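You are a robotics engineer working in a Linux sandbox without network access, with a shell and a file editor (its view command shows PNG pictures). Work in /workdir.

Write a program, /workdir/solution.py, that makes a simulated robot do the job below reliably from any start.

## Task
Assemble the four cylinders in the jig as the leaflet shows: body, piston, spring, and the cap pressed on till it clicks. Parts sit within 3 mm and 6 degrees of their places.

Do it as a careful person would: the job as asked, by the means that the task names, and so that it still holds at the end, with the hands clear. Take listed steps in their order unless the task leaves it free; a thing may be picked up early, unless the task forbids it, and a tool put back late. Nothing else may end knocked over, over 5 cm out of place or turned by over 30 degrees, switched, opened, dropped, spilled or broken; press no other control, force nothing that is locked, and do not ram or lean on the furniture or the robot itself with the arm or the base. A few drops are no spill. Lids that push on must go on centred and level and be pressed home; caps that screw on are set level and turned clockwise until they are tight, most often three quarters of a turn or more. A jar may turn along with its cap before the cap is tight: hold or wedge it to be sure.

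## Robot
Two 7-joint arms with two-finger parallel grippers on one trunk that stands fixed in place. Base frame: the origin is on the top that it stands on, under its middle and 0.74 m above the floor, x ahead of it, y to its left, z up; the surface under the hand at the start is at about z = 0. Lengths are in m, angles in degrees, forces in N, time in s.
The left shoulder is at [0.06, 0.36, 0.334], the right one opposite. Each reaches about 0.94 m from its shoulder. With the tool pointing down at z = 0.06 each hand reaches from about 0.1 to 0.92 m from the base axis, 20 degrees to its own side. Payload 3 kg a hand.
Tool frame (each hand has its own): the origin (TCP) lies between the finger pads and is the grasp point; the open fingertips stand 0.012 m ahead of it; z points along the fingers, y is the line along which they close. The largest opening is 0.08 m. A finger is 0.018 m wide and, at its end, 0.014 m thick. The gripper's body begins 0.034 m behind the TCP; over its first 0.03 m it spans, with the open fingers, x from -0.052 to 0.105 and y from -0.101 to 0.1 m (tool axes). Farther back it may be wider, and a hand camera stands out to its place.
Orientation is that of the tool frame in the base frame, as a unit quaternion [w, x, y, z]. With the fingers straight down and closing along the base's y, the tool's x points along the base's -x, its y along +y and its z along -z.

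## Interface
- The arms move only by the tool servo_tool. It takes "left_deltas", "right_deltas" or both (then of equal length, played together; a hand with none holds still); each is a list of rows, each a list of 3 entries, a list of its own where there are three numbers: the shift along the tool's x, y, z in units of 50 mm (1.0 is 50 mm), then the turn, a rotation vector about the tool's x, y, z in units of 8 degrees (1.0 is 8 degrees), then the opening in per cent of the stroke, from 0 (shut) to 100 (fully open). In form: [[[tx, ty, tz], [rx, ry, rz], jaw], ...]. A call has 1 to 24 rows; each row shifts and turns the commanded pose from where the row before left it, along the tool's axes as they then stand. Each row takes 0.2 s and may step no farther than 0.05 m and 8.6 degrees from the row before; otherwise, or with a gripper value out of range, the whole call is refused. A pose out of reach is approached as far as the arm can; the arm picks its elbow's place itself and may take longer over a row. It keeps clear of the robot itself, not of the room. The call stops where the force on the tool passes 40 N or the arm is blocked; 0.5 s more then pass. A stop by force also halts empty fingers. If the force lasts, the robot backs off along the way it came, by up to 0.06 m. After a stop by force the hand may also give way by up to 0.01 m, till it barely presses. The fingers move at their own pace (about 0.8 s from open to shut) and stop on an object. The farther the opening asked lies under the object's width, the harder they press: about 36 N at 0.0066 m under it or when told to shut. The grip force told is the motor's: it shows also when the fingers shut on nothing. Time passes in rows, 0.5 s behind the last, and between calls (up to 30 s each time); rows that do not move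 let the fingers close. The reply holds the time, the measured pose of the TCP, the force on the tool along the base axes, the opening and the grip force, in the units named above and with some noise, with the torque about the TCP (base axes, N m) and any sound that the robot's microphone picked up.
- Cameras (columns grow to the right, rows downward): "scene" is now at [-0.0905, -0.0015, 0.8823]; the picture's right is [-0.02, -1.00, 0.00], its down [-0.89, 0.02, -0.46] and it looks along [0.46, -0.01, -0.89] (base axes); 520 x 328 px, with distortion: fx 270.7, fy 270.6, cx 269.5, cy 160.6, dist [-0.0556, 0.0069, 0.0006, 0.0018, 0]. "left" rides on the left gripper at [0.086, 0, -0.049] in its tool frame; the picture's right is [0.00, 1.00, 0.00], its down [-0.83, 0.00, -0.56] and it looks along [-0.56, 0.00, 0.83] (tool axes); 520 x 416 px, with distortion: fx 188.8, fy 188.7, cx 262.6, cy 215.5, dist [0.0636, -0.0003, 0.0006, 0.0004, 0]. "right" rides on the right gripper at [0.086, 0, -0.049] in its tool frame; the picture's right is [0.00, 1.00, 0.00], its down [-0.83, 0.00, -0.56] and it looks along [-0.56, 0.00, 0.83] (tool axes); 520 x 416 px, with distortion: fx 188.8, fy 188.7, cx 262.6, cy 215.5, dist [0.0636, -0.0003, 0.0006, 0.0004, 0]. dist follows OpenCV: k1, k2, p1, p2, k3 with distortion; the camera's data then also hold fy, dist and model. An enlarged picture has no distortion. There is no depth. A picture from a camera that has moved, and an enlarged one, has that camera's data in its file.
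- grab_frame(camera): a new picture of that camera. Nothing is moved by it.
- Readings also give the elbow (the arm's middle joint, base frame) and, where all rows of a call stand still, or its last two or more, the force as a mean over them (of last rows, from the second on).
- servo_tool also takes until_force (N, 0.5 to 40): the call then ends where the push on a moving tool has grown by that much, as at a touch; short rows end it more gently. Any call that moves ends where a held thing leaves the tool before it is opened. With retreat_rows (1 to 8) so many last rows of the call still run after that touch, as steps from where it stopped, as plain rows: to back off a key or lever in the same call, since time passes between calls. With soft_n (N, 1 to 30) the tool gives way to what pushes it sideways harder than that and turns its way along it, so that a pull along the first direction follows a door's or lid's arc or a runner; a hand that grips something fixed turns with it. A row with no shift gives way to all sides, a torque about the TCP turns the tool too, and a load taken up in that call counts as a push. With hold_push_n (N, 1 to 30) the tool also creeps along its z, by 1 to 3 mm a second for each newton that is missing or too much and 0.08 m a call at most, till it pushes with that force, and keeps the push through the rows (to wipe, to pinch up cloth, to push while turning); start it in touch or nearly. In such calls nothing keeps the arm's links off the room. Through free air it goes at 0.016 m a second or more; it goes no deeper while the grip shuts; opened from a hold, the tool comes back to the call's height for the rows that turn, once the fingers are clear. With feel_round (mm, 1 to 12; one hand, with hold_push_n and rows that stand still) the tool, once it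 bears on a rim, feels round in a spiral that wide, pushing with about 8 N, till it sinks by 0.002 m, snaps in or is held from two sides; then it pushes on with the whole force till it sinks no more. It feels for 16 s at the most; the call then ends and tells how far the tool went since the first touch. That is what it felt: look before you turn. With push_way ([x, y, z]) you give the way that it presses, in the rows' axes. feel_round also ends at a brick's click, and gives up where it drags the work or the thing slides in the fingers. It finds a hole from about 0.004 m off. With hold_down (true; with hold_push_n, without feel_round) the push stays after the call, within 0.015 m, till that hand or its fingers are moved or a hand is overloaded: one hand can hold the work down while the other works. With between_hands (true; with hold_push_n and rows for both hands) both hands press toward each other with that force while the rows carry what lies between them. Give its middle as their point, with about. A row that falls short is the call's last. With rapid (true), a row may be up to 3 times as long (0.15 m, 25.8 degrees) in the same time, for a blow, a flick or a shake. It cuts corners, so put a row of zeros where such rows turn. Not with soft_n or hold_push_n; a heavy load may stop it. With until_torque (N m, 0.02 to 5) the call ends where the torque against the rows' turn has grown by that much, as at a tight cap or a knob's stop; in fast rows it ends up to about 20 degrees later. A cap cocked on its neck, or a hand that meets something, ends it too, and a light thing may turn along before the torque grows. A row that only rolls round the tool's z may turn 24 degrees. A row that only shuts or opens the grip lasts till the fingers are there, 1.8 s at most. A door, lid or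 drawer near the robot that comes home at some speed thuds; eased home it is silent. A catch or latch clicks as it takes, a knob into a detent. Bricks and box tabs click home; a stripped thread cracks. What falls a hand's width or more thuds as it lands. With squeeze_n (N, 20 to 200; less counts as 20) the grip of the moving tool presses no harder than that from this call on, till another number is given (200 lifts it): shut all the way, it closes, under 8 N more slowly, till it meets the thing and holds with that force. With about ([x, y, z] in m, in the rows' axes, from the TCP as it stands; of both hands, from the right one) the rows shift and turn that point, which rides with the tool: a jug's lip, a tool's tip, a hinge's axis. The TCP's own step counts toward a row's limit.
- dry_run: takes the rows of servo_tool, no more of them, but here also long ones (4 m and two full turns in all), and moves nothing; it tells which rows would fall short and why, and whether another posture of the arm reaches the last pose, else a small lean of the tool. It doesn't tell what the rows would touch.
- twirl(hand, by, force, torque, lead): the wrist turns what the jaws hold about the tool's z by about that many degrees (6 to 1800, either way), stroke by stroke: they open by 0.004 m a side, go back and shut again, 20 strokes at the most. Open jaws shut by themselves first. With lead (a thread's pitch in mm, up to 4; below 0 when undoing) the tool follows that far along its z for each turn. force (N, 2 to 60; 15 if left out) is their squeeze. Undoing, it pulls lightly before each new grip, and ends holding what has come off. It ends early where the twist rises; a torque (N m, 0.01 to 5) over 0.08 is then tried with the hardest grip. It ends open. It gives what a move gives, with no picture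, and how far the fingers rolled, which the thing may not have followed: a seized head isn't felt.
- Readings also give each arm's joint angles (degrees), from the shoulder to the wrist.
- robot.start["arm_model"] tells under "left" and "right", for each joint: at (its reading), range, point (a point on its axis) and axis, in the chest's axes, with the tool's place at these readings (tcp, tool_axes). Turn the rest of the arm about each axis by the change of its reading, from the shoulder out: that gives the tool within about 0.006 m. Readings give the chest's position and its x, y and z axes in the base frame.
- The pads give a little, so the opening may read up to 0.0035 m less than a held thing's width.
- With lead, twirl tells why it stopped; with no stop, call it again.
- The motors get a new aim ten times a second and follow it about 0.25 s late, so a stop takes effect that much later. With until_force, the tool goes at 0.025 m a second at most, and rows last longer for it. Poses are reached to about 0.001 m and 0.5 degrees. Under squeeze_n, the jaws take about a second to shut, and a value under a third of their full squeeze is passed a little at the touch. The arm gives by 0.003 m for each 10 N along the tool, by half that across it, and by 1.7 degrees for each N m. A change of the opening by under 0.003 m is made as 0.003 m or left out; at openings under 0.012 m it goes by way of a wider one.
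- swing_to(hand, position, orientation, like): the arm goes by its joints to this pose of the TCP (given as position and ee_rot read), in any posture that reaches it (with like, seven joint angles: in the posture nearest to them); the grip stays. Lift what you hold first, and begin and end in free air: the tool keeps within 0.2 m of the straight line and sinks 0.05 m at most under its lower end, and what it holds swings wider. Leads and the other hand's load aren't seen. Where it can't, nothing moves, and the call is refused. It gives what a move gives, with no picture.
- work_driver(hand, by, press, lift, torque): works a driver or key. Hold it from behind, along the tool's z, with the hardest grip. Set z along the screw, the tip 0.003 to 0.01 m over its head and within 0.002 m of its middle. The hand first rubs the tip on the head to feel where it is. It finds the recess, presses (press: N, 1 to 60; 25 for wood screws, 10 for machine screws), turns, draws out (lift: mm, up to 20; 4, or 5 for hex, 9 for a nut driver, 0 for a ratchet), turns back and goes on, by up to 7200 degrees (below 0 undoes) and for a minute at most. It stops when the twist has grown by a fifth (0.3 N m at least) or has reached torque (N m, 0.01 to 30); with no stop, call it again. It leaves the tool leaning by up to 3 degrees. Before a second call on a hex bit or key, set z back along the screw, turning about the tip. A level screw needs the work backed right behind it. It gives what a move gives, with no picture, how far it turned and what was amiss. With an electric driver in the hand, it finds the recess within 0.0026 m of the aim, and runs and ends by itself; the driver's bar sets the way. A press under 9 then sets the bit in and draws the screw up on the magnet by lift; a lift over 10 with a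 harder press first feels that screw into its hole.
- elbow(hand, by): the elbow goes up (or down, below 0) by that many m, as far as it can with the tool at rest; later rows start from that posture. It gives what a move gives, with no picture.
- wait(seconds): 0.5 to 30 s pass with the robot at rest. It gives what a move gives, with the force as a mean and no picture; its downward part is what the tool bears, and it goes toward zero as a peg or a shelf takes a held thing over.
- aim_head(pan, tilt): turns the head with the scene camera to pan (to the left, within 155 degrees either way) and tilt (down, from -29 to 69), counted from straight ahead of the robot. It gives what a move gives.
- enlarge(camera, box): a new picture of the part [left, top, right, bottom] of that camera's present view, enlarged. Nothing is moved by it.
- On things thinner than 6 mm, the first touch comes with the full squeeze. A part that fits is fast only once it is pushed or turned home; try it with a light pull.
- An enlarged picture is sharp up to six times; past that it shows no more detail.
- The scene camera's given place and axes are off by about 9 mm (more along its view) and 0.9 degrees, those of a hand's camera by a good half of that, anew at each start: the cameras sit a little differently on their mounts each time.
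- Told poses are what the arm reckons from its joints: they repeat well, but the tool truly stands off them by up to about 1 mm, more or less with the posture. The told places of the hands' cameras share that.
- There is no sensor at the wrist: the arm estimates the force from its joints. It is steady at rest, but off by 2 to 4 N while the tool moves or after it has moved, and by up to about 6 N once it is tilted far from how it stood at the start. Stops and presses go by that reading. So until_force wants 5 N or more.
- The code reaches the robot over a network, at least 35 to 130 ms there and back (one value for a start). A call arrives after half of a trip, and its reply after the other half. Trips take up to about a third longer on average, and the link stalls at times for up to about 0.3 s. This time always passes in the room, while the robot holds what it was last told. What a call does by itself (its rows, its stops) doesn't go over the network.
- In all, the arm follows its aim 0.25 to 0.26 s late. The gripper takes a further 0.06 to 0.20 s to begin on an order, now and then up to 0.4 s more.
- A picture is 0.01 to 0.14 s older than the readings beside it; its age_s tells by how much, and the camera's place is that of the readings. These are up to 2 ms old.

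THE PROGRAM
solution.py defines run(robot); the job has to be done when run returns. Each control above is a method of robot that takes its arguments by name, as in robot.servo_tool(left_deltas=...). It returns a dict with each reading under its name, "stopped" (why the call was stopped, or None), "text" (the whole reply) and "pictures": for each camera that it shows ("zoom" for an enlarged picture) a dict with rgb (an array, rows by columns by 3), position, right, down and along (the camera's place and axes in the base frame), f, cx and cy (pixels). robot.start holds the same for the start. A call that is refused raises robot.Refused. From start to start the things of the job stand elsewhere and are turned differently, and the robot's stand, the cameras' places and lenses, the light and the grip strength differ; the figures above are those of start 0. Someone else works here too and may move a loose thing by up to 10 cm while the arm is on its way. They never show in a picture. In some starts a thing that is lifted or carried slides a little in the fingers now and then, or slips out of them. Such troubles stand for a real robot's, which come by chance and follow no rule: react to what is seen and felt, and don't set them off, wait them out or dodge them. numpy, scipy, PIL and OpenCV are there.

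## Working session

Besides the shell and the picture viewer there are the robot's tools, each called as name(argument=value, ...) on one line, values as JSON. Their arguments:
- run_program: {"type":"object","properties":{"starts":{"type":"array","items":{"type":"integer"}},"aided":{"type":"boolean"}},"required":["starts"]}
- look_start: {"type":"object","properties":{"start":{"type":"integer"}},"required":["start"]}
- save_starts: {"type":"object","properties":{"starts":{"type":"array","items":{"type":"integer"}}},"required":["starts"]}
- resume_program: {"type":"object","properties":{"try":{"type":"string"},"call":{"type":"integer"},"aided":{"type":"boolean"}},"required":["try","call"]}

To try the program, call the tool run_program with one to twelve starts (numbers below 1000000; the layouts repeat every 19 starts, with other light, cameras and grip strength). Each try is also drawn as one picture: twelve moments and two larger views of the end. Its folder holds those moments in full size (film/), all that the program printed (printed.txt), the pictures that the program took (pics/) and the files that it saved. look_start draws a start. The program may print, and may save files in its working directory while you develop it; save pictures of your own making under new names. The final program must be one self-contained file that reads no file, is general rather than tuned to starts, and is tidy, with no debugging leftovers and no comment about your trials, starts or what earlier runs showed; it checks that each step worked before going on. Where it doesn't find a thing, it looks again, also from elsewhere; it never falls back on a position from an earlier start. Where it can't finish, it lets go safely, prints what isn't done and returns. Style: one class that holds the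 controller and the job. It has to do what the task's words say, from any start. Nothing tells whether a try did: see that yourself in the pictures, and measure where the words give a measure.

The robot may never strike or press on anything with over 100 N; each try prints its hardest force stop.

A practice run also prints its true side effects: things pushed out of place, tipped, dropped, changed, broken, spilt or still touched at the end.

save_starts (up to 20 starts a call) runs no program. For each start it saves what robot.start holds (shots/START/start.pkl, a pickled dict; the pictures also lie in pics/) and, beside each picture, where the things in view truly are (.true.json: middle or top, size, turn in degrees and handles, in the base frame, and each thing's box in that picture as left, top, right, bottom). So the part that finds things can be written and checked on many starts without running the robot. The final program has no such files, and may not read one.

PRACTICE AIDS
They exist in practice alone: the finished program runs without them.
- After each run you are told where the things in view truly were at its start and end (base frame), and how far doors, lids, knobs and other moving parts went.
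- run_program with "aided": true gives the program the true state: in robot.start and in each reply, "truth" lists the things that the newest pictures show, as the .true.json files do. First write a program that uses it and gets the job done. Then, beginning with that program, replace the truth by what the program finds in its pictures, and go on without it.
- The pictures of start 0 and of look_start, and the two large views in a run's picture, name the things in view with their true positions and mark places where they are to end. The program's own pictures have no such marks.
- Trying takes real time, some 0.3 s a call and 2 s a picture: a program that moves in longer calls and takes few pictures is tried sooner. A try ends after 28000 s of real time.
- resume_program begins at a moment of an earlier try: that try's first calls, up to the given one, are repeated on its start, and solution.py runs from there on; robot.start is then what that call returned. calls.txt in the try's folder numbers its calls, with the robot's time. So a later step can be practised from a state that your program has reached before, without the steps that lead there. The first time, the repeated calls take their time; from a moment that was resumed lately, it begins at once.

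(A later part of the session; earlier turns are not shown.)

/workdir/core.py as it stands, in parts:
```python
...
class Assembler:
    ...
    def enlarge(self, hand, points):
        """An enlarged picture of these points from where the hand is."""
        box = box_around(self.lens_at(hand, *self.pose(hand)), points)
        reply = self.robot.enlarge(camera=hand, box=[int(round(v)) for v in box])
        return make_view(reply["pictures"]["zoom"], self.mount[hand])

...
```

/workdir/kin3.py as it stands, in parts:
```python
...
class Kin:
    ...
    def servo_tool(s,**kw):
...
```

View /workdir/o1.png

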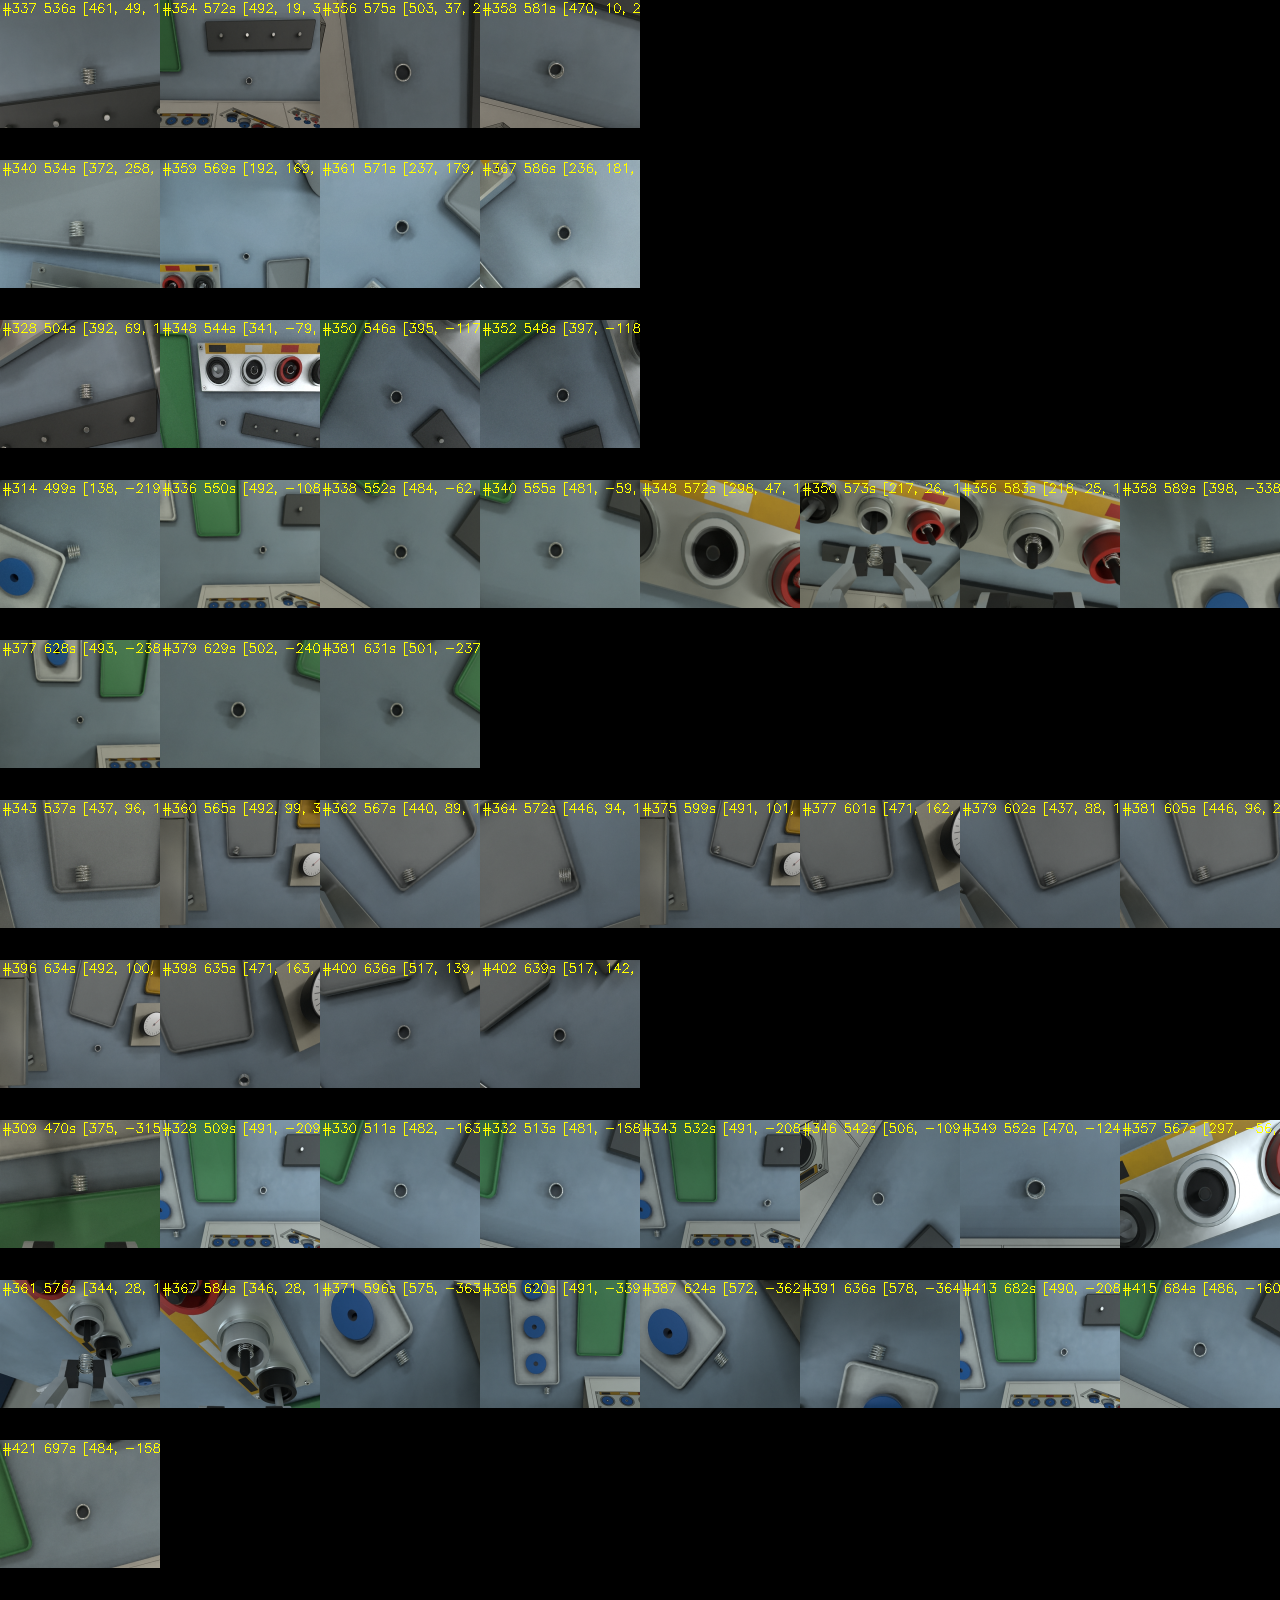

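```bash
cd /workdir && sed -n 340,400p runs/058_start363/calls.txt | tr '\n' ';'; echo; cat src/17_grasp.py
```

```text
340 532.5 s servo_tool;341 532.6 s enlarge;342 537.0 s servo_tool;343 537.1 s enlarge;344 539.4 s servo_tool;345 540.8 s servo_tool;346 542.3 s servo_tool;347 546.0 s servo_tool;348 546.7 s servo_tool;349 548.3 s servo_tool;350 550.0 s servo_tool;351 551.6 s servo_tool;352 553.4 s servo_tool;353 554.9 s servo_tool;354 557.8 s swing_to;355 559.0 s servo_tool;356 560.7 s servo_tool;357 561.8 s servo_tool;358 564.0 s swing_to;359 565.1 s servo_tool;360 565.1 s enlarge;361 567.1 s servo_tool;362 567.1 s enlarge;363 571.8 s servo_tool;364 571.8 s enlarge;365 575.1 s servo_tool;366 577.5 s servo_tool;367 579.1 s servo_tool;368 582.6 s servo_tool;369 588.6 s servo_tool;370 589.9 s servo_tool;371 591.5 s servo_tool;372 593.2 s servo_tool;373 594.4 s servo_tool;374 598.8 s servo_tool;375 598.9 s enlarge;376 600.6 s servo_tool;377 600.7 s enlarge;378 602.1 s servo_tool;379 602.1 s enlarge;380 605.3 s servo_tool;381 605.4 s enlarge;382 608.5 s servo_tool;383 609.9 s servo_tool;384 611.3 s servo_tool;385 614.8 s servo_tool;386 616.2 s servo_tool;387 617.7 s servo_tool;388 622.3 s servo_tool;389 623.3 s servo_tool;390 625.8 s servo_tool;391 627.2 s servo_tool;392 628.5 s servo_tool;393 630.3 s servo_tool;394 631.4 s servo_tool;395 633.4 s servo_tool;396 633.5 s enlarge;397 635.3 s servo_tool;398 635.3 s enlarge;399 636.5 s servo_tool;400 636.5 s enlarge;


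def tip_depth(tilt):
    """How far the fingers' lowest corners lie under the TCP."""
    return 0.012 * np.cos(np.radians(tilt)) + 0.009 * abs(np.sin(np.radians(tilt)))


def lowest_tcp(tilt):
    """How near to the bench the TCP may come at a tilt, for the fingertips, the side block and the camera."""
    sine, cosine = np.sin(np.radians(tilt)), np.cos(np.radians(tilt))
    return max(tip_depth(tilt) + TIP_ROOM, max(0.052 * sine, -0.105 * sine) - 0.034 * cosine + 0.006)


def setting_height(held, tilt):
    """The TCP's height at which a held part touches the bench."""
    return -lowest(carried(held, np.zeros(3), tool_axes(0, tilt)))


def righting_tilt(held):
    """The tool's tilt that holds a part most nearly upright while the hand can still bring it down to the bench."""
    upright = np.degrees(np.arctan2(held.axis[0], -held.axis[2]))
    tilt = np.clip(upright, *TILT_RANGE)
    for farther in np.linspace(tilt, upright, 1 + int(abs(upright - tilt) / 3))[1:]:
        if setting_height(held, farther) < lowest_tcp(farther):
            break
        tilt = farther
    return float(tilt)


def lean_of(axis):
    return np.degrees(np.arccos(np.clip(axis[2], -1, 1)))


def lean_left(held):
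    """The angle by which a held part still leans at that tilt."""
    return lean_of(tool_axes(0, righting_tilt(held)) @ held.axis)


def can_fit(held):
    """Whether a part can go to its seat as it is held."""
    return lean_left(held) < MOST_LEAN and held.grip == PARTS[held.name][3]


def is_reversed(held):
    """Whether a body or a cap is held with its top away from the hand."""
    return held.width > 0.03 and held.axis[2] > 0.7


def handles(thing):
    """A part with its usual grip, and a toppled piston also with grips halfway down its rod and on its head."""
    if "piston" not in thing.name or stands(thing):
        return [thing]
    head_width = 2 * shape_of(thing.section)[0][:, 0].max()
    return [thing, altered(thing, grip=0.017), altered(thing, grip=0.0023, width=head_width)]


def grip_point(thing):
    return thing.place + thing.axis * thing.grip


def handle_at(thing, place):
    return min(handles(thing), key=lambda handle: np.linalg.norm(grip_point(handle) - place))


def as_held(thing, place, axes):
    """A part in the frame of a tool that shuts on it here; a spring is counted whichever end up suits best."""
    held = in_tool(thing, place, axes)
    reversal = altered(held, place=held.place + held.axis * held.height, axis=-held.axis)
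    return min(held, reversal, key=lean_left) if thing.name == "spring" else held


def span_of(held):
    """How wide a held part is between the fingers; a spring may lie askew there."""
    askew = abs(held.axis[1]) * (held.name == "spring")
    return held.width * np.sqrt(max(1 - askew ** 2, 0)) + held.height * askew


def sweep_of(thing, place, axes):
    """How far a finger pushes a part along when the tool shuts on it at this pose."""
    return abs((grip_point(thing) - place) @ axes[:, 1])


def opening_for(thing, place, axes):
    return round(thing.width + JAW_ROOM + 2 * sweep_of(thing, place, axes), 3)


def righting_cost(held):
    """How much is left to do, and how far the part has to fall, before it stands upright."""
    tilt = righting_tilt(held)
    fall = max(lowest_tcp(tilt) - setting_height(held, tilt), 0)
    return 9 if is_reversed(held) else np.interp(lean_left(held), (22, 54, 100, 180), (0, 8, 9, 20)) + 600 * fall


def grasps(thing):
    """Tool poses that take a part: (cost, place, axes, part as held).

    One that can't right it may still move it into the open. Out of a corner, one finger sweeps a spring to the middle.
    """
    grip, is_spring = grip_point(thing), thing.name == "spring"
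    tips, fingers = max(grip[2] - 0.006, max(lowest(thing), 0) + TIP_ROOM), finger_skin(thing.width + 0.002)
    nudges = [(0, 0, 0), (0, 0, 0.004), (-0.003, 0, 0), (0.003, 0, 0)]
    nudges += [] if stands(thing) else [(-0.007, 0, 0), (0.007, 0, 0)]
    sweeps = [(0.007, aside, 0) for aside in (-0.026, -0.014, 0, 0.014, 0.026) if is_spring]
    for turn, tilt, (shift, aside, lift) in [*itertools.product(range(0, 360, 15), (0, -10, -20, 15, 30, 42), nudges),
                                             *itertools.product(range(0, 360, 5), [42], sweeps)]:
        yaw = azimuth(thing.axis) + turn
        place, axes = np.append(grip[:2], tips + tip_depth(tilt) + lift) + heading(yaw) * shift, tool_axes(yaw, tilt)
        askew, off_middle = abs(axes[:, 1] @ thing.axis), abs((grip - place) @ axes[:, 0])
        if off_middle < 0.0088 and (is_spring or askew < 0.3 and not is_inside(thing, place + fingers @ axes.T).any()):
            held = as_held(thing, place, axes)
            cost = abs(tilt) / 30 + righting_cost(held) + (3 if is_spring else 10) * askew * (askew < 0.99)
            cost += 250 * abs(shift) + (250 if stands(thing) else 600) * lift + 30 * np.sqrt(abs(aside))
            yield cost, place + axes[:, 1] * aside, axes, held
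```

```bash
cd /workdir && cat src/60_handle.py
```

```text
    # ---------------------------------------------------------------- handling

    def crowding(self, place, axes, fingers, maps):
        """A cost for how far the fingers reach into what these maps show, and how near the hand comes to anything."""
        points, room = place + fingers @ axes.T, self.tool_room(place, axes, self.hand_skin)
        into = np.clip([heights[map_cells(points)] - points[:, 2] for heights in maps], 0, 0.02)
        return 20 * np.tanh(np.sum(25 * into.max(1) + 150 * into.mean(1))) + 400 * max(0.006 - room, 0)

    def plan(self, options, opening=None, taken=None, most_strain=np.inf):
        """The best of some poses (cost, hand, place, axes) low over the bench, as (hand, place, axes, joints), or None.

        The fingers have the given opening, or else the one for the part that is to be taken.
        Where a grasp has failed before, they keep farther off the things around.
        """
        def fingers(place, axes):
            if not taken:
                return finger_skin(opening)
            handle = handle_at(taken, place)
            return finger_skin(handle.width + 0.002, opening_for(handle, place, axes))

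        approach, maps = APPROACH if taken else 0.0, [self.heights]
        if taken and any(np.linalg.norm(failed[1] - middle_of(taken)) < 0.04 for failed in self.failed_grasps):
            maps.append(cv2.dilate(self.heights, np.ones((5, 5))))
        options = [(cost + self.crowding(place, axes, fingers(place, axes), maps) + 0.6 * self.is_parked(hand),
                    hand, place, axes) for cost, hand, place, axes in options]
        for hand, place, axes, joints in itertools.islice(self.easiest(options), 200):
            if self.strain(hand, joints) < most_strain and self.arm_room(hand, joints) > 0:
                hover = self.hover_over(hand, place - approach * axes[:, 2], axes, joints)
                if hover and self.route(hand, PARKED, hover[2]):
                    return hand, place, axes, joints
        return None

    def hover_over(self, hand, place, axes, joints):
        """The lowest clear pose over this one from which there is a way up, as (place, axes, joints), or None."""
        for rise in (0.02, 0.035, 0.05, 0.07, 0.1, 0.14):
            path = self.follow(hand, joints, [(place + UP * rise, axes)])
            if path and self.is_clear(hand, path[-1:], 0.01) and self.lane(hand, path[-1], 0.15, 0):
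                return place + UP * rise, axes, path[-1]
        return None

    def come_over(self, hand, place, axes, joints):
        hover = self.hover_over(hand, place, axes, joints)
        return hover is not None and self.travel(hand, *hover)

    def lower(self, hand, place, axes, stretch):
        """Goes down to a pose, feeling its way over the last stretch; returns by how much it stayed above."""
        near = place + stretch
        if self.pose(hand)[0][2] < near[2] or self.glide(hand, near, axes, step=0.005, until_force=10):
            self.glide(hand, place, axes, step=0.00125, until_force=6)
        return self.pose(hand)[0][2] - place[2]

    def rise(self, hand, by):
        self.glide(hand, self.pose(hand)[0] + UP * by, step=0.012)

    def holds(self, hand):
        """Whether the fingers' opening bears out that the hand has its part, and nothing else along with it."""
        held, opening = self.held[hand], self.state[f"{hand}_opening"]
        return held is not None and held.width - 0.004 < opening < span_of(held) + 0.0003

    def let_go(self, hand):
        self.set_jaw(hand, self.state[f"{hand}_opening"] + 0.012)
        self.held[hand] = None

    def seat_cost(self, hand, seat, tilt):
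        """How awkward it is for a hand to work over a seat at this tilt; at worst it sets the part down again."""
        options = [(0, hand, self.seats[seat].place + UP * 0.04, tool_axes(yaw, tilt)) for yaw in range(0, 360, 30)]
        choice = self.plan(options, PRESS_OPENING, most_strain=MOST_STRAIN - 0.5)
        return REGRASP_COST if choice is None else self.strain(hand, choice[3])

    def plan_grasp(self, thing, seat, hands):
        """The grasp that suits both the part's place and its seat, or None; one like those that failed comes last."""
        options = []
        for (cost, place, axes, held), hand in itertools.product(itertools.chain(*map(grasps, handles(thing))), hands):
            cost += self.seat_cost(hand, seat, round(righting_tilt(held))) if can_fit(held) else REGRASP_COST
            for failed_hand, failed_place, failed_axes, _ in self.failed_grasps:
                apart, twisted = np.linalg.norm(place - failed_place), 3 - np.trace(axes.T @ failed_axes)
                cost += failed_hand == hand and apart < 0.035
                cost += (3 + 6 * np.exp(-twisted / 0.1)) * np.exp(-(apart / 0.012) ** 2)
            options.append((cost, hand, place, axes))
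        return self.plan(options, taken=thing)

    def pick(self, thing, seat):
        """Tries to take a part up, after a close look at it; returns the hand that tried.

        A part that was swept into the grasp may have tipped on the way, so it is only moved into the open.
        """
        self.parts, self.last_seen = [other for other in self.parts if other is not thing], thing.place
        self.update_map()
        choice = self.plan_grasp(thing, seat, HANDS)
        if choice is None:
            self.doubted.append(thing)
            return min(HANDS, key=self.is_parked)
        hand, _, axes, joints = choice
        self.update_map([thing])
        self.take_turn(hand)
        seen = self.measure(hand, [thing], 0.018, azimuth(-axes[:, 0]), joints)
        self.update_map()
        exact = seen and self.plan_grasp(seen[0], seat, [hand])
        if exact:
            handle = handle_at(seen[0], exact[1])
            self.grip(handle, *exact)
            if self.holds(hand) and sweep_of(handle, *exact[1:3]) > 0.007:
                self.put_down(hand)
        else:
            self.doubted.append(thing)
        if not self.holds(hand):
            self.failed_grasps.append(exact or choice)
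            self.update_map([thing])
        return hand

    def grip(self, thing, hand, place, axes, joints):
        """Shuts the fingers on a part, if they get down beside it, and lifts it."""
        approach = -APPROACH * axes[:, 2]
        self.set_jaw(hand, opening_for(thing, place, axes))
        if not self.come_over(hand, place + approach, axes, joints):
            return
        short = self.lower(hand, place, axes, approach)
        if self.state["stopped"]:
            self.rise(hand, 0.001)
        if short < 0.007:
            held = self.held[hand] = as_held(thing, *self.pose(hand))
            held.place[1] -= grip_point(held)[1]
            self.set_jaw(hand, 0, squeeze_n=30)
            if not self.holds(hand):
                self.let_go(hand)
        raised = self.pose(hand)[0] + UP * 0.014
        self.servo(hand, self.rows(hand, [(raised, axes), (raised - 0.025 * axes[:, 2], axes)], 0.01))

    def passing_poses(self, giver):
        """Pairs of clear poses in which the hands face each other, a part's top toward the one that is to take it."""
        taker, held = other_hand(giver), self.held[giver]
        top = unit(self.shoulder(taker) - self.shoulder(giver))
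        turns = [axes_from(top, across) @ axes_from(held.axis, [0, 1, 0]).T for across in spokes(top, UP, 12)]
        options = [(10 * spot[2], giver, spot - axes @ held.place, axes) for spot in PASSING_SPOTS for axes in turns]
        for giving in self.clear_ones(options, 0.06):
            place = grip_point(carried(held, *giving[1:3])) + PASSING_ROOM * top
            crosswise = [(0, taker, place, axes_from(-top, way * giving[2][:, 0])) for way in (1, -1)]
            for taking in self.clear_ones(crosswise, 0.06):
                if self.strain(taker, taking[3]) < MOST_STRAIN and self.route(taker, self.joints(taker), taking[3]):
                    yield giving, taking

    def pass_over(self, giver):
        """Turns a part over by passing it to the other hand; returns the hand that then has it."""
        taker, pairs = other_hand(giver), itertools.islice(self.passing_poses(giver), 5)
        taking = next((taking for giving, taking in pairs if self.travel(*giving)), None)
        if taking is None or not self.holds(giver):
            return giver
        thing, keeper = carried(self.held[giver], *self.pose(giver)), giver
        self.set_jaw(taker, thing.width + 2 * JAW_ROOM)
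        if self.travel(*taking):
            meeting = grip_point(thing) + 0.006 * thing.axis
            if (self.glide(taker, meeting + 0.03 * thing.axis, step=0.015)
                    and self.glide(taker, meeting, step=0.005, until_force=10)):
                self.held[taker] = in_tool(thing, *self.pose(taker))
                self.set_jaw(taker, 0, squeeze_n=30)
            keeper = taker if self.holds(taker) else giver
            self.let_go(other_hand(keeper))
            place, axes = self.pose(other_hand(keeper))
            self.glide(other_hand(keeper), place - PASSING_ROOM * axes[:, 2], step=0.015)
        self.take_turn(keeper)
        return keeper

    def bare_spots(self, hand):
        """Roomy spots of bare bench around the jig, in good reach of both arms: (cost, spot), best first."""
        room = ndimage.distance_transform_edt(self.heights < 0.001)[::8, ::8].ravel() * MAP_CELL
        spots = map_places()[::8, ::8].reshape(-1, 3)
        costs = 5 * np.linalg.norm(spots - self.pose(hand)[0], axis=1) - 80 * np.minimum(room, 0.05)
        costs += 20 * (room < 0.025) + 9 * (abs(spots[:, 0] - self.jig[hand][0] - 0.095) > 0.165)
        for arm in HANDS:
            costs += 15 * np.maximum(abs(np.linalg.norm(self.outward(arm, spots), axis=1) - 0.56) - 0.18, 0)
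        return [(costs[k] - costs.min(), spots[k]) for k in np.argsort(costs)[:120:2]]

    def put_down(self, hand):
        """Sets the held part on bare bench, as nearly upright as can be; a touch too early rules a spot out.

        One that stays toppled is laid a new way each time, so that the next grasp has another chance.
        """
        held, tilt = self.held[hand], righting_tilt(self.held[hand])
        height = max(setting_height(held, tilt) - 0.001, lowest_tcp(tilt))
        liked = heading(self.chance.uniform(0, 360)) * 4 * (lean_left(held) > 45)
        for allowed in (0.005, 0.01, 0.02, 0.04):
            options = [(cost - liked @ heading(yaw), hand, spot + UP * height, tool_axes(yaw, tilt))
                       for cost, spot in self.bare_spots(hand) for yaw in range(0, 360, 30)]
            choice = self.plan(options, held.width + JAW_ROOM)
            if choice and self.come_over(*choice):
                if self.lower(*choice[:3], UP * 0.012) < allowed or not self.holds(hand):
                    break
                self.heights = with_things(self.heights, [carried(held, *self.pose(hand))])
                self.rise(hand, 0.05)
        else:
            raise RuntimeError(f"there is no room to set a {held.name} down")
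        self.update_map([carried(held, *self.pose(hand))])
        self.let_go(hand)
        self.rise(hand, 0.04)

    # ---------------------------------------------------------------- fitting

    def rigid_stack(self, seat):
        """What shows a clean outline on a seat."""
        return self.stacks[seat][3:] or self.stacks[seat][:2] or [self.seats[seat]]

    def locate_seat(self, hand, seat, axes, joints):
        """Measures a seat with what stands on it, as this hand reckons; tells whether it was seen."""
        for turn in (0, 90):
            seen = self.measure(hand, self.rigid_stack(seat), 0.006, azimuth(-axes[:, 0]) + turn, joints)
            if seen is not None:
                for thing in [self.seats[seat]] + self.stacks[seat]:
                    thing.place[:2] = seen[0].place[:2]
                return True
        return False

    def line_up(self, hand, seat):
        """Looks how the held part now sits in the fingers; returns where over the seat its foot has to go.

        Across the fingers the part and the seat are taken from one picture, so that the camera's errors cancel.
        """
        place, axes = self.pose(hand)
        thing, below, across = carried(self.held[hand], place, axes), self.rigid_stack(seat), axes[:, 1]
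        view = self.enlarge(hand, np.vstack([middle_of(thing) + 0.027 * CUBE, below[0].place + 0.027 * CUBE]))
        fitted = fit_held(view, thing, place, across)
        view.screens = [fitted or thing]
        seen = refine([view], below, np.c_[[across, np.cross(across, UP)], np.zeros((2, 3))])
        if fitted is None or scorer([view], seen, 0.0004)()[0] < 0.35:
            return self.seats[seat].place
        self.held[hand] = in_tool(fitted, place, axes)
        return self.seats[seat].place + across * (across @ (seen[0].place - below[0].place))

    def upright_over(self, hand, spot, height, axes):
        """The tool pose, nearest to these axes, that holds its part upright with the foot at a height over a spot."""
        held = self.held[hand]
        axes = turned(np.cross(axes @ held.axis, UP)) @ axes
        return np.append(spot[:2], height) - axes @ held.place, axes

    def insert(self, hand, seat):
        """Lowers the held part into its place on a seat; tells whether it went in."""
        held, (entry, home, _) = self.held[hand], STEPS[len(self.stacks[seat])]
        poses = [self.upright_over(hand, self.seats[seat].place, home + 0.002, tool_axes(yaw, righting_tilt(held)))
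                 for yaw in range(0, 360, 15)]
        choice = self.plan([(0, hand, *pose) for pose in poses], held.width + JAW_ROOM, most_strain=MOST_STRAIN)
        if choice is None:
            return False
        axes, joints = choice[2:]
        if not self.locate_seat(hand, seat, axes, joints) or not self.holds(hand):
            return False
        if not self.come_over(hand, *self.upright_over(hand, self.seats[seat].place, entry - 0.015, axes), joints):
            return False
        depth, enough = (home, 0.003) if held.name == "spring" else (home - 0.002, (entry - home) / 2 + 0.0015)
        for offset in [np.zeros(3), *0.0015 * spokes(UP, np.cross(axes[:, 1], UP), 6)[[0, 3, 1, 4, 2, 5]]]:
            if not self.holds(hand):
                return False
            place, axes = self.upright_over(hand, self.line_up(hand, seat) + offset, depth, axes)
            self.glide(hand, np.append(place[:2], self.pose(hand)[0][2]), axes)
            short = self.lower(hand, place, axes, UP * (entry - home + 0.006))
            if short > enough and "body" in held.name and self.holds(hand):
                self.stay(hand, hold_push_n=10, feel_round=4, push_way=(-UP @ axes).tolist())
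            if self.pose(hand)[0][2] - place[2] < enough:
                return self.holds(hand)
            self.rise(hand, 0.008)
        self.rise(hand, 0.03)
        return False

    def confirm(self, hand, seat):
        """Counts a seat's next part as fitted if the hand, which is over the seat, sees it in its place."""
        stack = self.stacks[seat]
        name, (_, home, score) = self.wanted[seat][len(stack)], STEPS[len(stack)]
        thing = make_thing(name, np.append(self.seats[seat].place[:2], SPRING_AT_REST if name == "spring" else home))
        self.update_map([thing])
        (place, axes), region = self.pose(hand), middle_of(thing) + 0.033 * CUBE
        for turn in (0, 60, -60):
            there = not turn or self.go_to_best([(0, hand, place, turned(UP * np.radians(turn)) @ axes)])
            if there and presence(self.enlarge(hand, region), thing, stack[:2]) > score:
                stack.append(thing)
                return

    def leave_on(self, hand, seat):
        self.let_go(hand)
        self.rise(hand, 0.04)
        self.confirm(hand, seat)

    def unhook(self, hand, seat):
        """Feels for a spring that hangs askew on the tip of a seat's rod: it slides down, or is taken to the bench."""
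        piston = self.stacks[seat][1]
        tip = piston.place + UP * piston.height
        choice = self.plan([(0, hand, tip + UP * 0.006, tool_axes(yaw)) for yaw in range(0, 360, 30)], STROKE / 2)
        self.set_jaw(hand, STROKE / 2)
        if choice is None or not self.come_over(*choice):
            return
        if self.lower(*choice[:3], UP * 0.015) < 0.007:
            self.held[hand] = in_tool(make_thing("spring", tip, UP + choice[2][:, 1]), *self.pose(hand))
            self.set_jaw(hand, piston.width + 0.0005, squeeze_n=30)
        if self.holds(hand):
            self.rise(hand, 0.03)
            self.put_down(hand)
        else:
            self.leave_on(hand, seat)

    def search_seats(self, hand, name, point):
        """Looks whether a part that was lost near a seat has fallen into its place, or has caught on the rod."""
        self.set_jaw(hand, STROKE)
        distances = [np.linalg.norm((seat.place - point)[:2]) for seat in self.seats]
        for seat in np.argsort(distances):
            place, due = self.seats[seat].place, self.wanted[seat][len(self.stacks[seat]):][:1]
            if self.missing(name) > 0 and due == [name] and distances[seat] < 0.1:
                if self.go_to_best([(0, hand, place + UP * 0.086, tool_axes(yaw)) for yaw in range(0, 360, 30)]):
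                    self.confirm(hand, seat)
                if name == "spring" and len(self.stacks[seat]) == 2 and distances[seat] < 0.03:
                    self.unhook(hand, seat)

    def press(self, seat):
        """Presses a cap on with the fingertips on both sides of the rod, gently at first, till it clicks."""
        cap, above = self.stacks[seat][-1], UP * (self.stacks[seat][-1].height + 0.025)
        options = [(0, hand, cap.place + above, tool_axes(yaw)) for hand in HANDS for yaw in range(0, 360, 15)]
        choice = self.plan(options, PRESS_OPENING)
        if choice is None:
            return
        hand, _, axes, joints = choice
        self.take_turn(hand)
        self.set_jaw(hand, PRESS_OPENING)
        if not self.locate_seat(hand, seat, axes, joints) or not self.come_over(hand, cap.place + above, axes, joints):
            return
        if self.lower(hand, cap.place + above - UP * 0.016, axes, UP * 0.007) < 0.008:
            for _ in range(10):
                if self.state[f"{hand}_ft_force"][2] > (20 if seat in self.clicked else 31):
                    break
                self.glide(hand, self.pose(hand)[0] - UP * 0.0015)
            self.pressed |= self.clicked & {seat}
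        self.rise(hand, 0.04)
```

```bash
cd /workdir && cat src/00_head.py; cat build.sh tr.sh; ls dev; python3 pm.py 58 363 343 396 3
```

```text
"""Assembles four pneumatic cylinders in their jig: bodies, pistons, springs, caps."""
import functools
import heapq
import itertools
import re
from types import SimpleNamespace

import cv2
import numpy as np
from scipy import ndimage
from scipy.optimize import least_squares, minimize
from scipy.spatial.transform import Rotation

HANDS = ("left", "right")
UP = np.array([0.0, 0.0, 1.0])
CUBE = np.array(list(itertools.product((-1.0, 1.0), repeat=3)))
STROKE = 0.08
CAMERA_ON_TOOL = np.array([0.086, 0.0, -0.049])
CAMERA_AXES = Rotation.from_euler("YZ", [-34.21, 90], degrees=True).as_matrix()

# Directions in colour space; the cameras draw brightness more sharply than hue.
YELLOW = np.array([0.0, 1.0, -1.0])
GREY = np.array([0.3, 0.59, 0.11], np.float32)
EDGE_COLOURS = np.array([GREY, [0.15, -0.15, 0], [-0.075, -0.075, 0.15]]).T

# The jig, in the frame of its label strip: x toward the seats, y along their row.
STRIP_HEIGHT = 0.014
SEAT_PITCH = 0.068
SEAT_BEHIND_STRIP = 0.0365
STRIP_SIZE = (0.016, 0.250)
LABEL_SIZE = (0.011, 0.032)
PLATE_MIDDLE, PLATE_SIZE, PLATE_HEIGHT = (0.032, 0, 0), (0.083, 0.281), 0.019

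# Sections of the round things as (radius, height) in mm, counterclockwise.
BODY_OUTSIDE = [(0, 0), (20, 0.3), (20, 24.4), (19.4, 25), (15.7, 25), (14.85, 24.2)]
ROD = [(4, 4.6), (4, 36), (2.75, 39), (0, 39)]
SECTIONS = {
    "narrow body": BODY_OUTSIDE + [(14.85, 22), (12.7, 22), (11.85, 20.5), (11.85, 3), (0, 3)],
    "wide body": BODY_OUTSIDE + [(14.85, 3), (0, 3)],
    "small piston": [(0, 0), (11.5, 0.3), (11.5, 4.6)] + ROD,
    "large piston": [(0, 0), (14.5, 0.3), (14.5, 4.6)] + ROD,
    "spring": [(5.5, 0), (7, 0), (7, 14), (5.5, 14)],
    "coil": [(5.4, 0), (7, 0)],
    "cap": [(4.5, 0), (14.6, 0), (14.6, 3.1), (19.3, 3.1), (19.9, 3.7), (19.9, 11.3), (19.3, 12), (4.5, 12)],
    "seat": [(25.5, 0), (25.5, 5), (22.8, 5), (20.7, 3), (20.7, 0)]}

# The parts: section, colour, a spot on the face that shows it (radius, height), and the grip's height and width.
PARTS = {
    "black body": ("narrow body", "black", (0.0175, 0.025), 0.022, 0.040),
    "red body": ("wide body", "red", (0.0175, 0.025), 0.022, 0.040),
    "silver body": ("wide body", "silver", (0.0175, 0.025), 0.022, 0.040),
    "cap": ("cap", "blue", (0.012, 0.012), 0.0105, 0.040),
    "silver piston": ("small piston", "silver", (0.008, 0.0046), 0.032, 0.008),
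    "black piston": ("large piston", "black", (0.010, 0.0046), 0.032, 0.008),
    "spring": ("spring", "silver", (0.0062, 0.0135), 0.007, 0.014)}
COIL_PITCH, COIL_SLANT = 0.00235, 4

# The score from which on a sighting counts: in a search, at a close look, and for a spring that turns up anew.
SEARCH_SCORE, CLOSE_SCORE, STRAY_SCORE = 0.45, 0.32, 0.5

# The area of new edges (square mm) from which on a spot is worth a close look.
FRESH_AREA = 80

# Body, piston, spring and cap: the height of the part's foot where it can first touch and where it is let go,
# and the score from which on it counts as seen in its place.
STEPS = [(0.019, 0.014, 0.45), (0.039, 0.017, 0.45), (0.056, 0.040, 0.55), (0.056, 0.037, 0.45)]
SPRING_AT_REST = 0.0216

# The tilts at which the hand can work just over the bench.
TILT_RANGE = (-22, 46)

# Room (degrees) that each joint should keep from the ends of its range.
JOINT_ROOM = np.radians([20, 15, 20, 20, 18, 15, 25])
JOINT_LEAST_ROOM = np.radians([8, 8, 8, 3, 6, 6, 8])
EASY_REACH = 0.68
PARKED = np.radians([0, -32, 0, 95, 0, 117, 0])

# The strain of a posture up to which a part is fitted, and what it counts to set a part down for a new grasp instead.
MOST_STRAIN, REGRASP_COST = 3.0, 6.0

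# The fingers' opening beyond a part's width, their opening for pressing a cap, and the most lean for going in.
JAW_ROOM, PRESS_OPENING, MOST_LEAN = 0.013, 0.014, 10

# The last stretch of the way to a grasp, which runs along the fingers, and how far their tips stay over the floor.
APPROACH, TIP_ROOM = 0.018, 0.0023

# Where one hand may pass a part to the other, and from how far off the other closes in.
PASSING_SPOTS, PASSING_ROOM = np.array([(0.45, 0, 0.22), (0.45, 0, 0.3), (0.4, 0, 0.4)]), 0.1

# Tries for each step, and the shift (ahead, aside) and height of the stands for each new search of the whole station.
TRIES_PER_STEP = 12
SEARCH_STANDS = [((0.04, 0.04), 0.3), ((0.15, 0.0), 0.33), ((-0.04, -0.04), 0.27), ((0.12, 0.1), 0.33)]

# Views of the label strip for calibrating a hand camera: roll, tilt, distance and shift of the aim.
CALIBRATION_STANDS = [(0, 30, 0.2, (0, -0.08)), (0, 20, 0.17, (0, 0.09)), (-60, 0, 0.14, (0.04, 0.05)),
                      (0, -10, 0.11, (0.04, 0)), (60, 0, 0.14, (0.02, -0.04)), (120, 0, 0.14, (0, 0.04))]

# The map of heights: its corner, its cells' size and number.
MAP_CORNER, MAP_CELL, MAP_SHAPE = np.array([-0.4, -1.1]), 0.0025, (600, 880)
FOOT_RADIUS = 0.113
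STATION_HALF_WIDTH, NEAREST_WALL, WALL_BEHIND_STRIP = 0.6, 0.525, 0.485
TRAY_FLOOR, TRAY_RIM, CHUTE_FLOOR = 0.004, 0.011, 0.028
HOLDER_HEIGHT, STOCK_HEIGHT, TALLEST = 0.018, 0.056, 0.27

# The hand as boxes (low and high corner) in the tool frame: body, side block, camera, wrist.
HAND_BOXES = [((-0.022, -0.102, -0.12), (0.022, 0.102, -0.034)), ((-0.053, -0.016, -0.085), (-0.02, 0.016, -0.043)),
              ((0.07, -0.013, -0.082), (0.106, 0.013, -0.047)), ((-0.045, -0.045, -0.22), (0.045, 0.045, -0.105))]
#!/bin/bash
cd /workdir; cat src/*.py > core.py
if [ -n "$1" ]; then cat core.py dev/log.py dev/$1.py > solution.py; else cp core.py solution.py; fi
if [ -n "$2" ]; then sed -i "s/^SLIP = 0/SLIP = $2/" solution.py; fi
python3 -m py_compile solution.py
#!/bin/bash
# tr.sh run start from to
grep -v " plan\| lower\|leave_on\|servo_tool.*changed by\|search_seats\|add_part\|REFUSED\|measure.*<seat\|line_up" /workdir/runs/$(printf %03d $1)_start$2/trace.txt | awk -v a=$3 -v b=$4 '{match($0,/#[0-9]+/); n=substr($0,RSTART+1,RLENGTH-1)+0; if(n>=a&&n<=b)print}' | grep -v " pick" | sed 's/cpu[0-9.]* //; s/ t=[0-9]*//; s/ax\[0.0, 0.0, 1.0\]/UP/g; s/, q\[[^]]*\]//; s/^ *//; s/measure\[\(left\|right\), \[<[^>]*>\], [^]]*\]/measure \1/; s/grip\[<[^>]*>,/grip[/; s/search_near\[[^]]*\]\]/search_near/; s/-> None //; s/\([0-9]\{2,\}\)\.[0-9]/\1/g' | cut -c1-${5:-200}
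drops.py
feel.py
flip.py
hung.py
log.py
manip1.py
probe.py
stuck.py
survey1.py
survey2.py
trace.py
```

View /workdir/o.png

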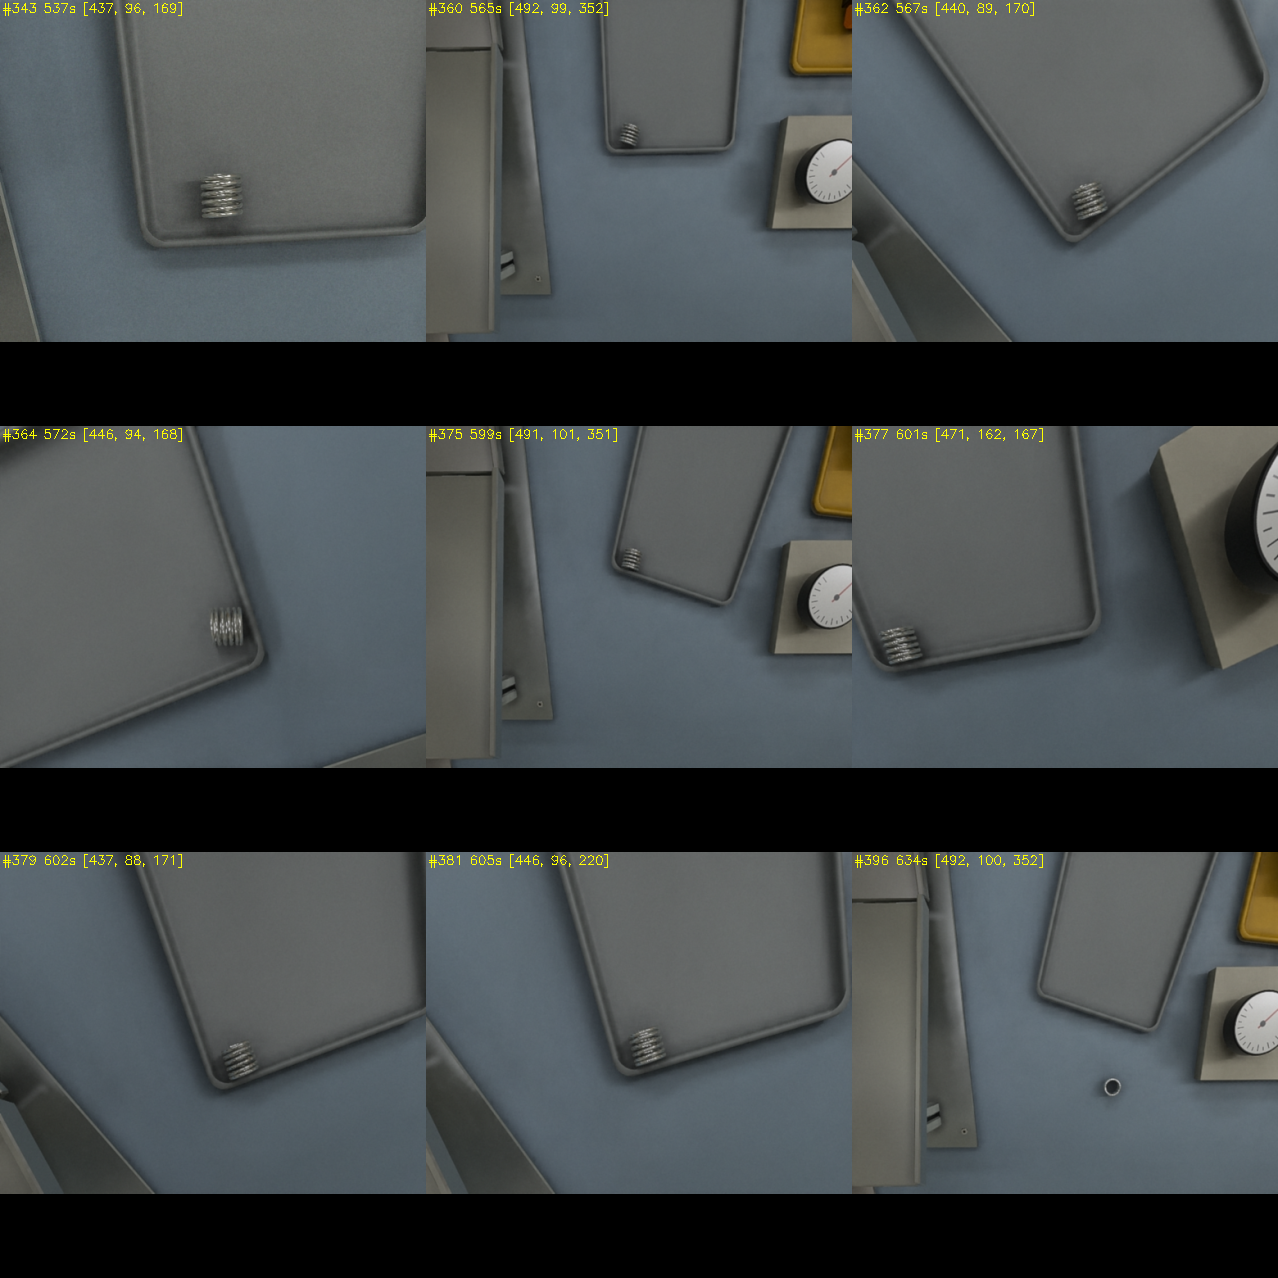

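```bash
cd /workdir && cat > solution.py <<'E'
import numpy as np
def show(tag, r):
    print(tag, {k: (np.round(v, 4).tolist() if not isinstance(v, (str, type(None))) else v) for k, v in r.items()
                if k.split('_')[-1] in ('position', 'rot', 'opening', 'force', 'stopped') and not k.startswith('chest')})
def run(robot):
    r = robot.start
    show('start', r)
    hand = min(('left', 'right'), key=lambda h: r[h + '_position'][2])
    robot.grab_frame(camera=hand)
    robot.enlarge(camera=hand, box=[130, 120, 390, 330])
    r = robot.servo_tool(**{hand + '_deltas': [[[0, 0, 0], [0, 0, 0], 0]], 'squeeze_n': 30})
    show('shut', r)
    robot.enlarge(camera=hand, box=[130, 120, 390, 330])
E
grep -n "def finger_skin" -A22 src/*.py | cut -d- -f3- ; grep -n "def set_jaw" -A16 src/*.py | cut -d- -f3-; cat src/12_map.py
```

```text
src/10_geom.py:178:def finger_skin(opening, widest=0.0):
    """Points on both fingers in the tool frame, or on the room that they take on their way in from a wider opening."""
    inner, outer = opening / 2, max(opening, widest) / 2
    finger = np.vstack([box_skin((-0.009, inner, -0.008), (0.009, outer + 0.014, 0.012), 0.004),
                        box_skin((-0.011, inner + 0.006, -0.034), (0.011, outer + 0.024, -0.016), 0.006)])
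    return np.vstack([finger, finger * [1, -1, 1]])


def map_cells(points):
    cells = np.clip(np.rint((points[..., :2] - MAP_CORNER) / MAP_CELL).astype(int), 0, np.array(MAP_SHAPE) - 1)
    return cells[..., 0], cells[..., 1]


def map_places():
    return np.dstack([MAP_CORNER + np.moveaxis(np.indices(MAP_SHAPE), 0, -1) * MAP_CELL, np.zeros(MAP_SHAPE)])


def with_slopes(heights):
    """Heights with a steep skirt around them, so that room beside a thing counts as room above it."""
    rings = heights.astype(np.float32)
    sloped = rings.copy()
    for k in range(1, 7):
        shape = cv2.MORPH_CROSS if k % 2 else cv2.MORPH_RECT
src/20_motion.py:182:    def set_jaw(self, hand, opening, **options):
        self.jaw[hand] = float(np.clip(opening / STROKE, 0, 1) * 100)
        self.stay(hand, **options)


def disc_of(size):
    return cv2.getStructuringElement(cv2.MORPH_ELLIPSE, (size, size))


def hue(rgb):
    red, green, blue = np.moveaxis(np.log(rgb + 6), -1, 0)
    return np.stack([blue - red, green - (red + blue) / 2], -1)


def beside_hand(view, pixels):
    """Which pixels of a hand camera's whole picture the open hand leaves free."""
    column, row = np.moveaxis((pixels - view.centre) / view.focal, -1, 0)
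    return in_picture(view, pixels) & ((row < 0.25) | ((abs(column) < 0.33) & (row < 0.84)))


def bench_hue(views, jig):
    """The hue of the bare bench, taken in front of the jig."""
    grid = on_jig(jig, level_grid((-0.1, -0.12), (-0.03, 0.12), -jig[2], 0.01))
    hues = [sample(hue(smoothed(view)), project(view, grid))[beside_hand(view, project(view, grid))] for view in views]
    return np.median(np.vstack(hues), 0)


def bare_cells(view, usual):
    """The map's cells that a view shows as bare bench, and those that it covers at all."""
    rgb, hues = smoothed(view), hue(smoothed(view, 1.0))
    for _ in range(3):
        alike = hues[np.linalg.norm(hues - usual, axis=2) < 0.07]
        usual = alike.mean(0) if len(alike) else usual
    bare = np.linalg.norm((hues - usual) / [0.1, 0.06], axis=2) < 1
    bare &= (rgb.max(2) < 250) & (rgb.min(2) > 25)
    bare = cv2.morphologyEx(np.float32(bare), cv2.MORPH_OPEN, np.ones((3, 3)))
    pixels = np.vstack([project(view, band) for band in np.array_split(map_places(), 12)])
    return (sample(bare, pixels) > 0.5) & in_picture(view, pixels), beside_hand(view, pixels)


def edge_heights(views, cells, covered, edge, outward):
    """How high things stand along their outlines, by how much of the bench they hide from each view."""
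    steps = np.arange(1, 80) * MAP_CELL
    heights = np.zeros((len(views), len(edge)))
    for height, view, (bare, shown) in zip(heights, views, cells):
        away = (edge - view.place) * [1, 1, 0]
        distance = np.linalg.norm(away, axis=1)
        line = map_cells(edge[:, None] + unit(away)[:, None] * steps[:, None])
        first = np.argmax(bare[line], 1)
        hidden = np.arange(len(steps)) <= first[:, None]
        telling = (abs(distance / view.place[2] - 1) < 0.6) & (np.sum(unit(away)[:, :2] * outward, 1) > 0.5)
        telling &= (shown[line] | ~hidden).all(1) & ((covered[line] & hidden).sum(1) < 3)
        height[:] = telling * view.place[2] * first * MAP_CELL / (distance + steps[first])
    return np.sort(heights, 0)[-2]


def survey_heights(views, hues):
    """The heights of what is on the bench: flat things as trays, tall ones roofed by a plane, wide ones as boards."""
    cells = [bare_cells(view, usual) for view, usual in zip(views, hues)]
    patches = ndimage.label(np.sum([bare for bare, _ in cells], 0) >= 3)[0]
    covered = (patches == 0) | (np.bincount(patches.ravel())[patches] < 400)
    covered = cv2.morphologyEx(np.uint8(covered), cv2.MORPH_OPEN, disc_of(11)) > 0
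    depth = ndimage.distance_transform_edt(covered) * MAP_CELL
    heights = np.where(depth > 0.0075, TRAY_FLOOR, TRAY_RIM) * covered
    outline = covered & (depth < 1.5 * MAP_CELL)
    outward = -unit(np.stack(np.gradient(ndimage.gaussian_filter(covered * 1.0, 3)), -1)[outline])
    places, rims = map_places() + UP, np.zeros(MAP_SHAPE)
    rims[outline] = edge_heights(views, cells, covered, map_places()[outline], outward)
    cores, count = ndimage.label(depth > 0.027)
    distance, nearest = ndimage.distance_transform_edt(cores == 0, return_indices=True)
    things = cores[tuple(nearest)] * (covered & (distance * MAP_CELL < 0.04))
    ahead = places[..., 0] - np.maximum.accumulate(np.where(covered, -1, places[..., 0]))
    for thing in (things == k for k in range(1, count + 1)):
        tall = thing & (rims > 0.045)
        if depth[thing].max() > 0.11:
            heights[thing] = np.minimum(0.01 + 2.7 * ahead[thing], TALLEST)
        elif tall.sum() >= 20:
            roof = least_squares(lambda plane: places[tall] @ plane - rims[tall], np.zeros(3),
                                 loss="cauchy", f_scale=0.005).x
            heights[thing] = np.clip(1.12 * places[thing] @ roof, 0.04, TALLEST)
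    return heights


def with_stock(heights, things):
    """Heights in which a tray with none of these things counts as a holder, and a wide one as full of other stock."""
    patches = ndimage.label(heights > 0)[0]
    used = patches[map_cells(np.array([middle_of(thing) for thing in things]))]
    others = np.float32(~np.isin(patches, [0, *used]))
    wide = cv2.dilate(cv2.erode(others, np.ones((25, 25))), np.ones((15, 15)))
    return np.max([heights, others * HOLDER_HEIGHT, wide * STOCK_HEIGHT], 0)


def guessed_heights(jig):
    """Heights to keep over before the bench has been surveyed: low things, and taller ones toward the back."""
    behind = map_places()[..., 0] - jig[0] - 0.14
    return np.clip(0.065 + 0.55 * behind, 0.065, TALLEST - 0.01)


def over_plate(jig, points, margin=0.0):
    local = (points - jig[:3]) @ turned(UP * jig[3]) - PLATE_MIDDLE
    return np.all(abs(local[..., :2]) < np.array(PLATE_SIZE) / 2 + margin, -1)


def fenced(heights, jig):
    """Heights with the jig in them and with the station's sides, its back and the head's post as walls."""
    x, y, _ = np.moveaxis(map_places(), -1, 0)
    heights = np.where((x < 0.05) | (np.hypot(x - 0.06, abs(y) - 0.36) < FOOT_RADIUS + 0.01), 0, heights)
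    heights = np.maximum(heights, over_plate(jig, map_places()) * PLATE_HEIGHT)
    sides = (abs(y - jig[1]) > STATION_HALF_WIDTH) & (abs(y) > NEAREST_WALL)
    walls = sides | (x > jig[0] + WALL_BEHIND_STRIP) | (np.hypot(x + 0.04, y) < 0.07)
    return np.float32(np.where(walls, 2.0, heights))
```

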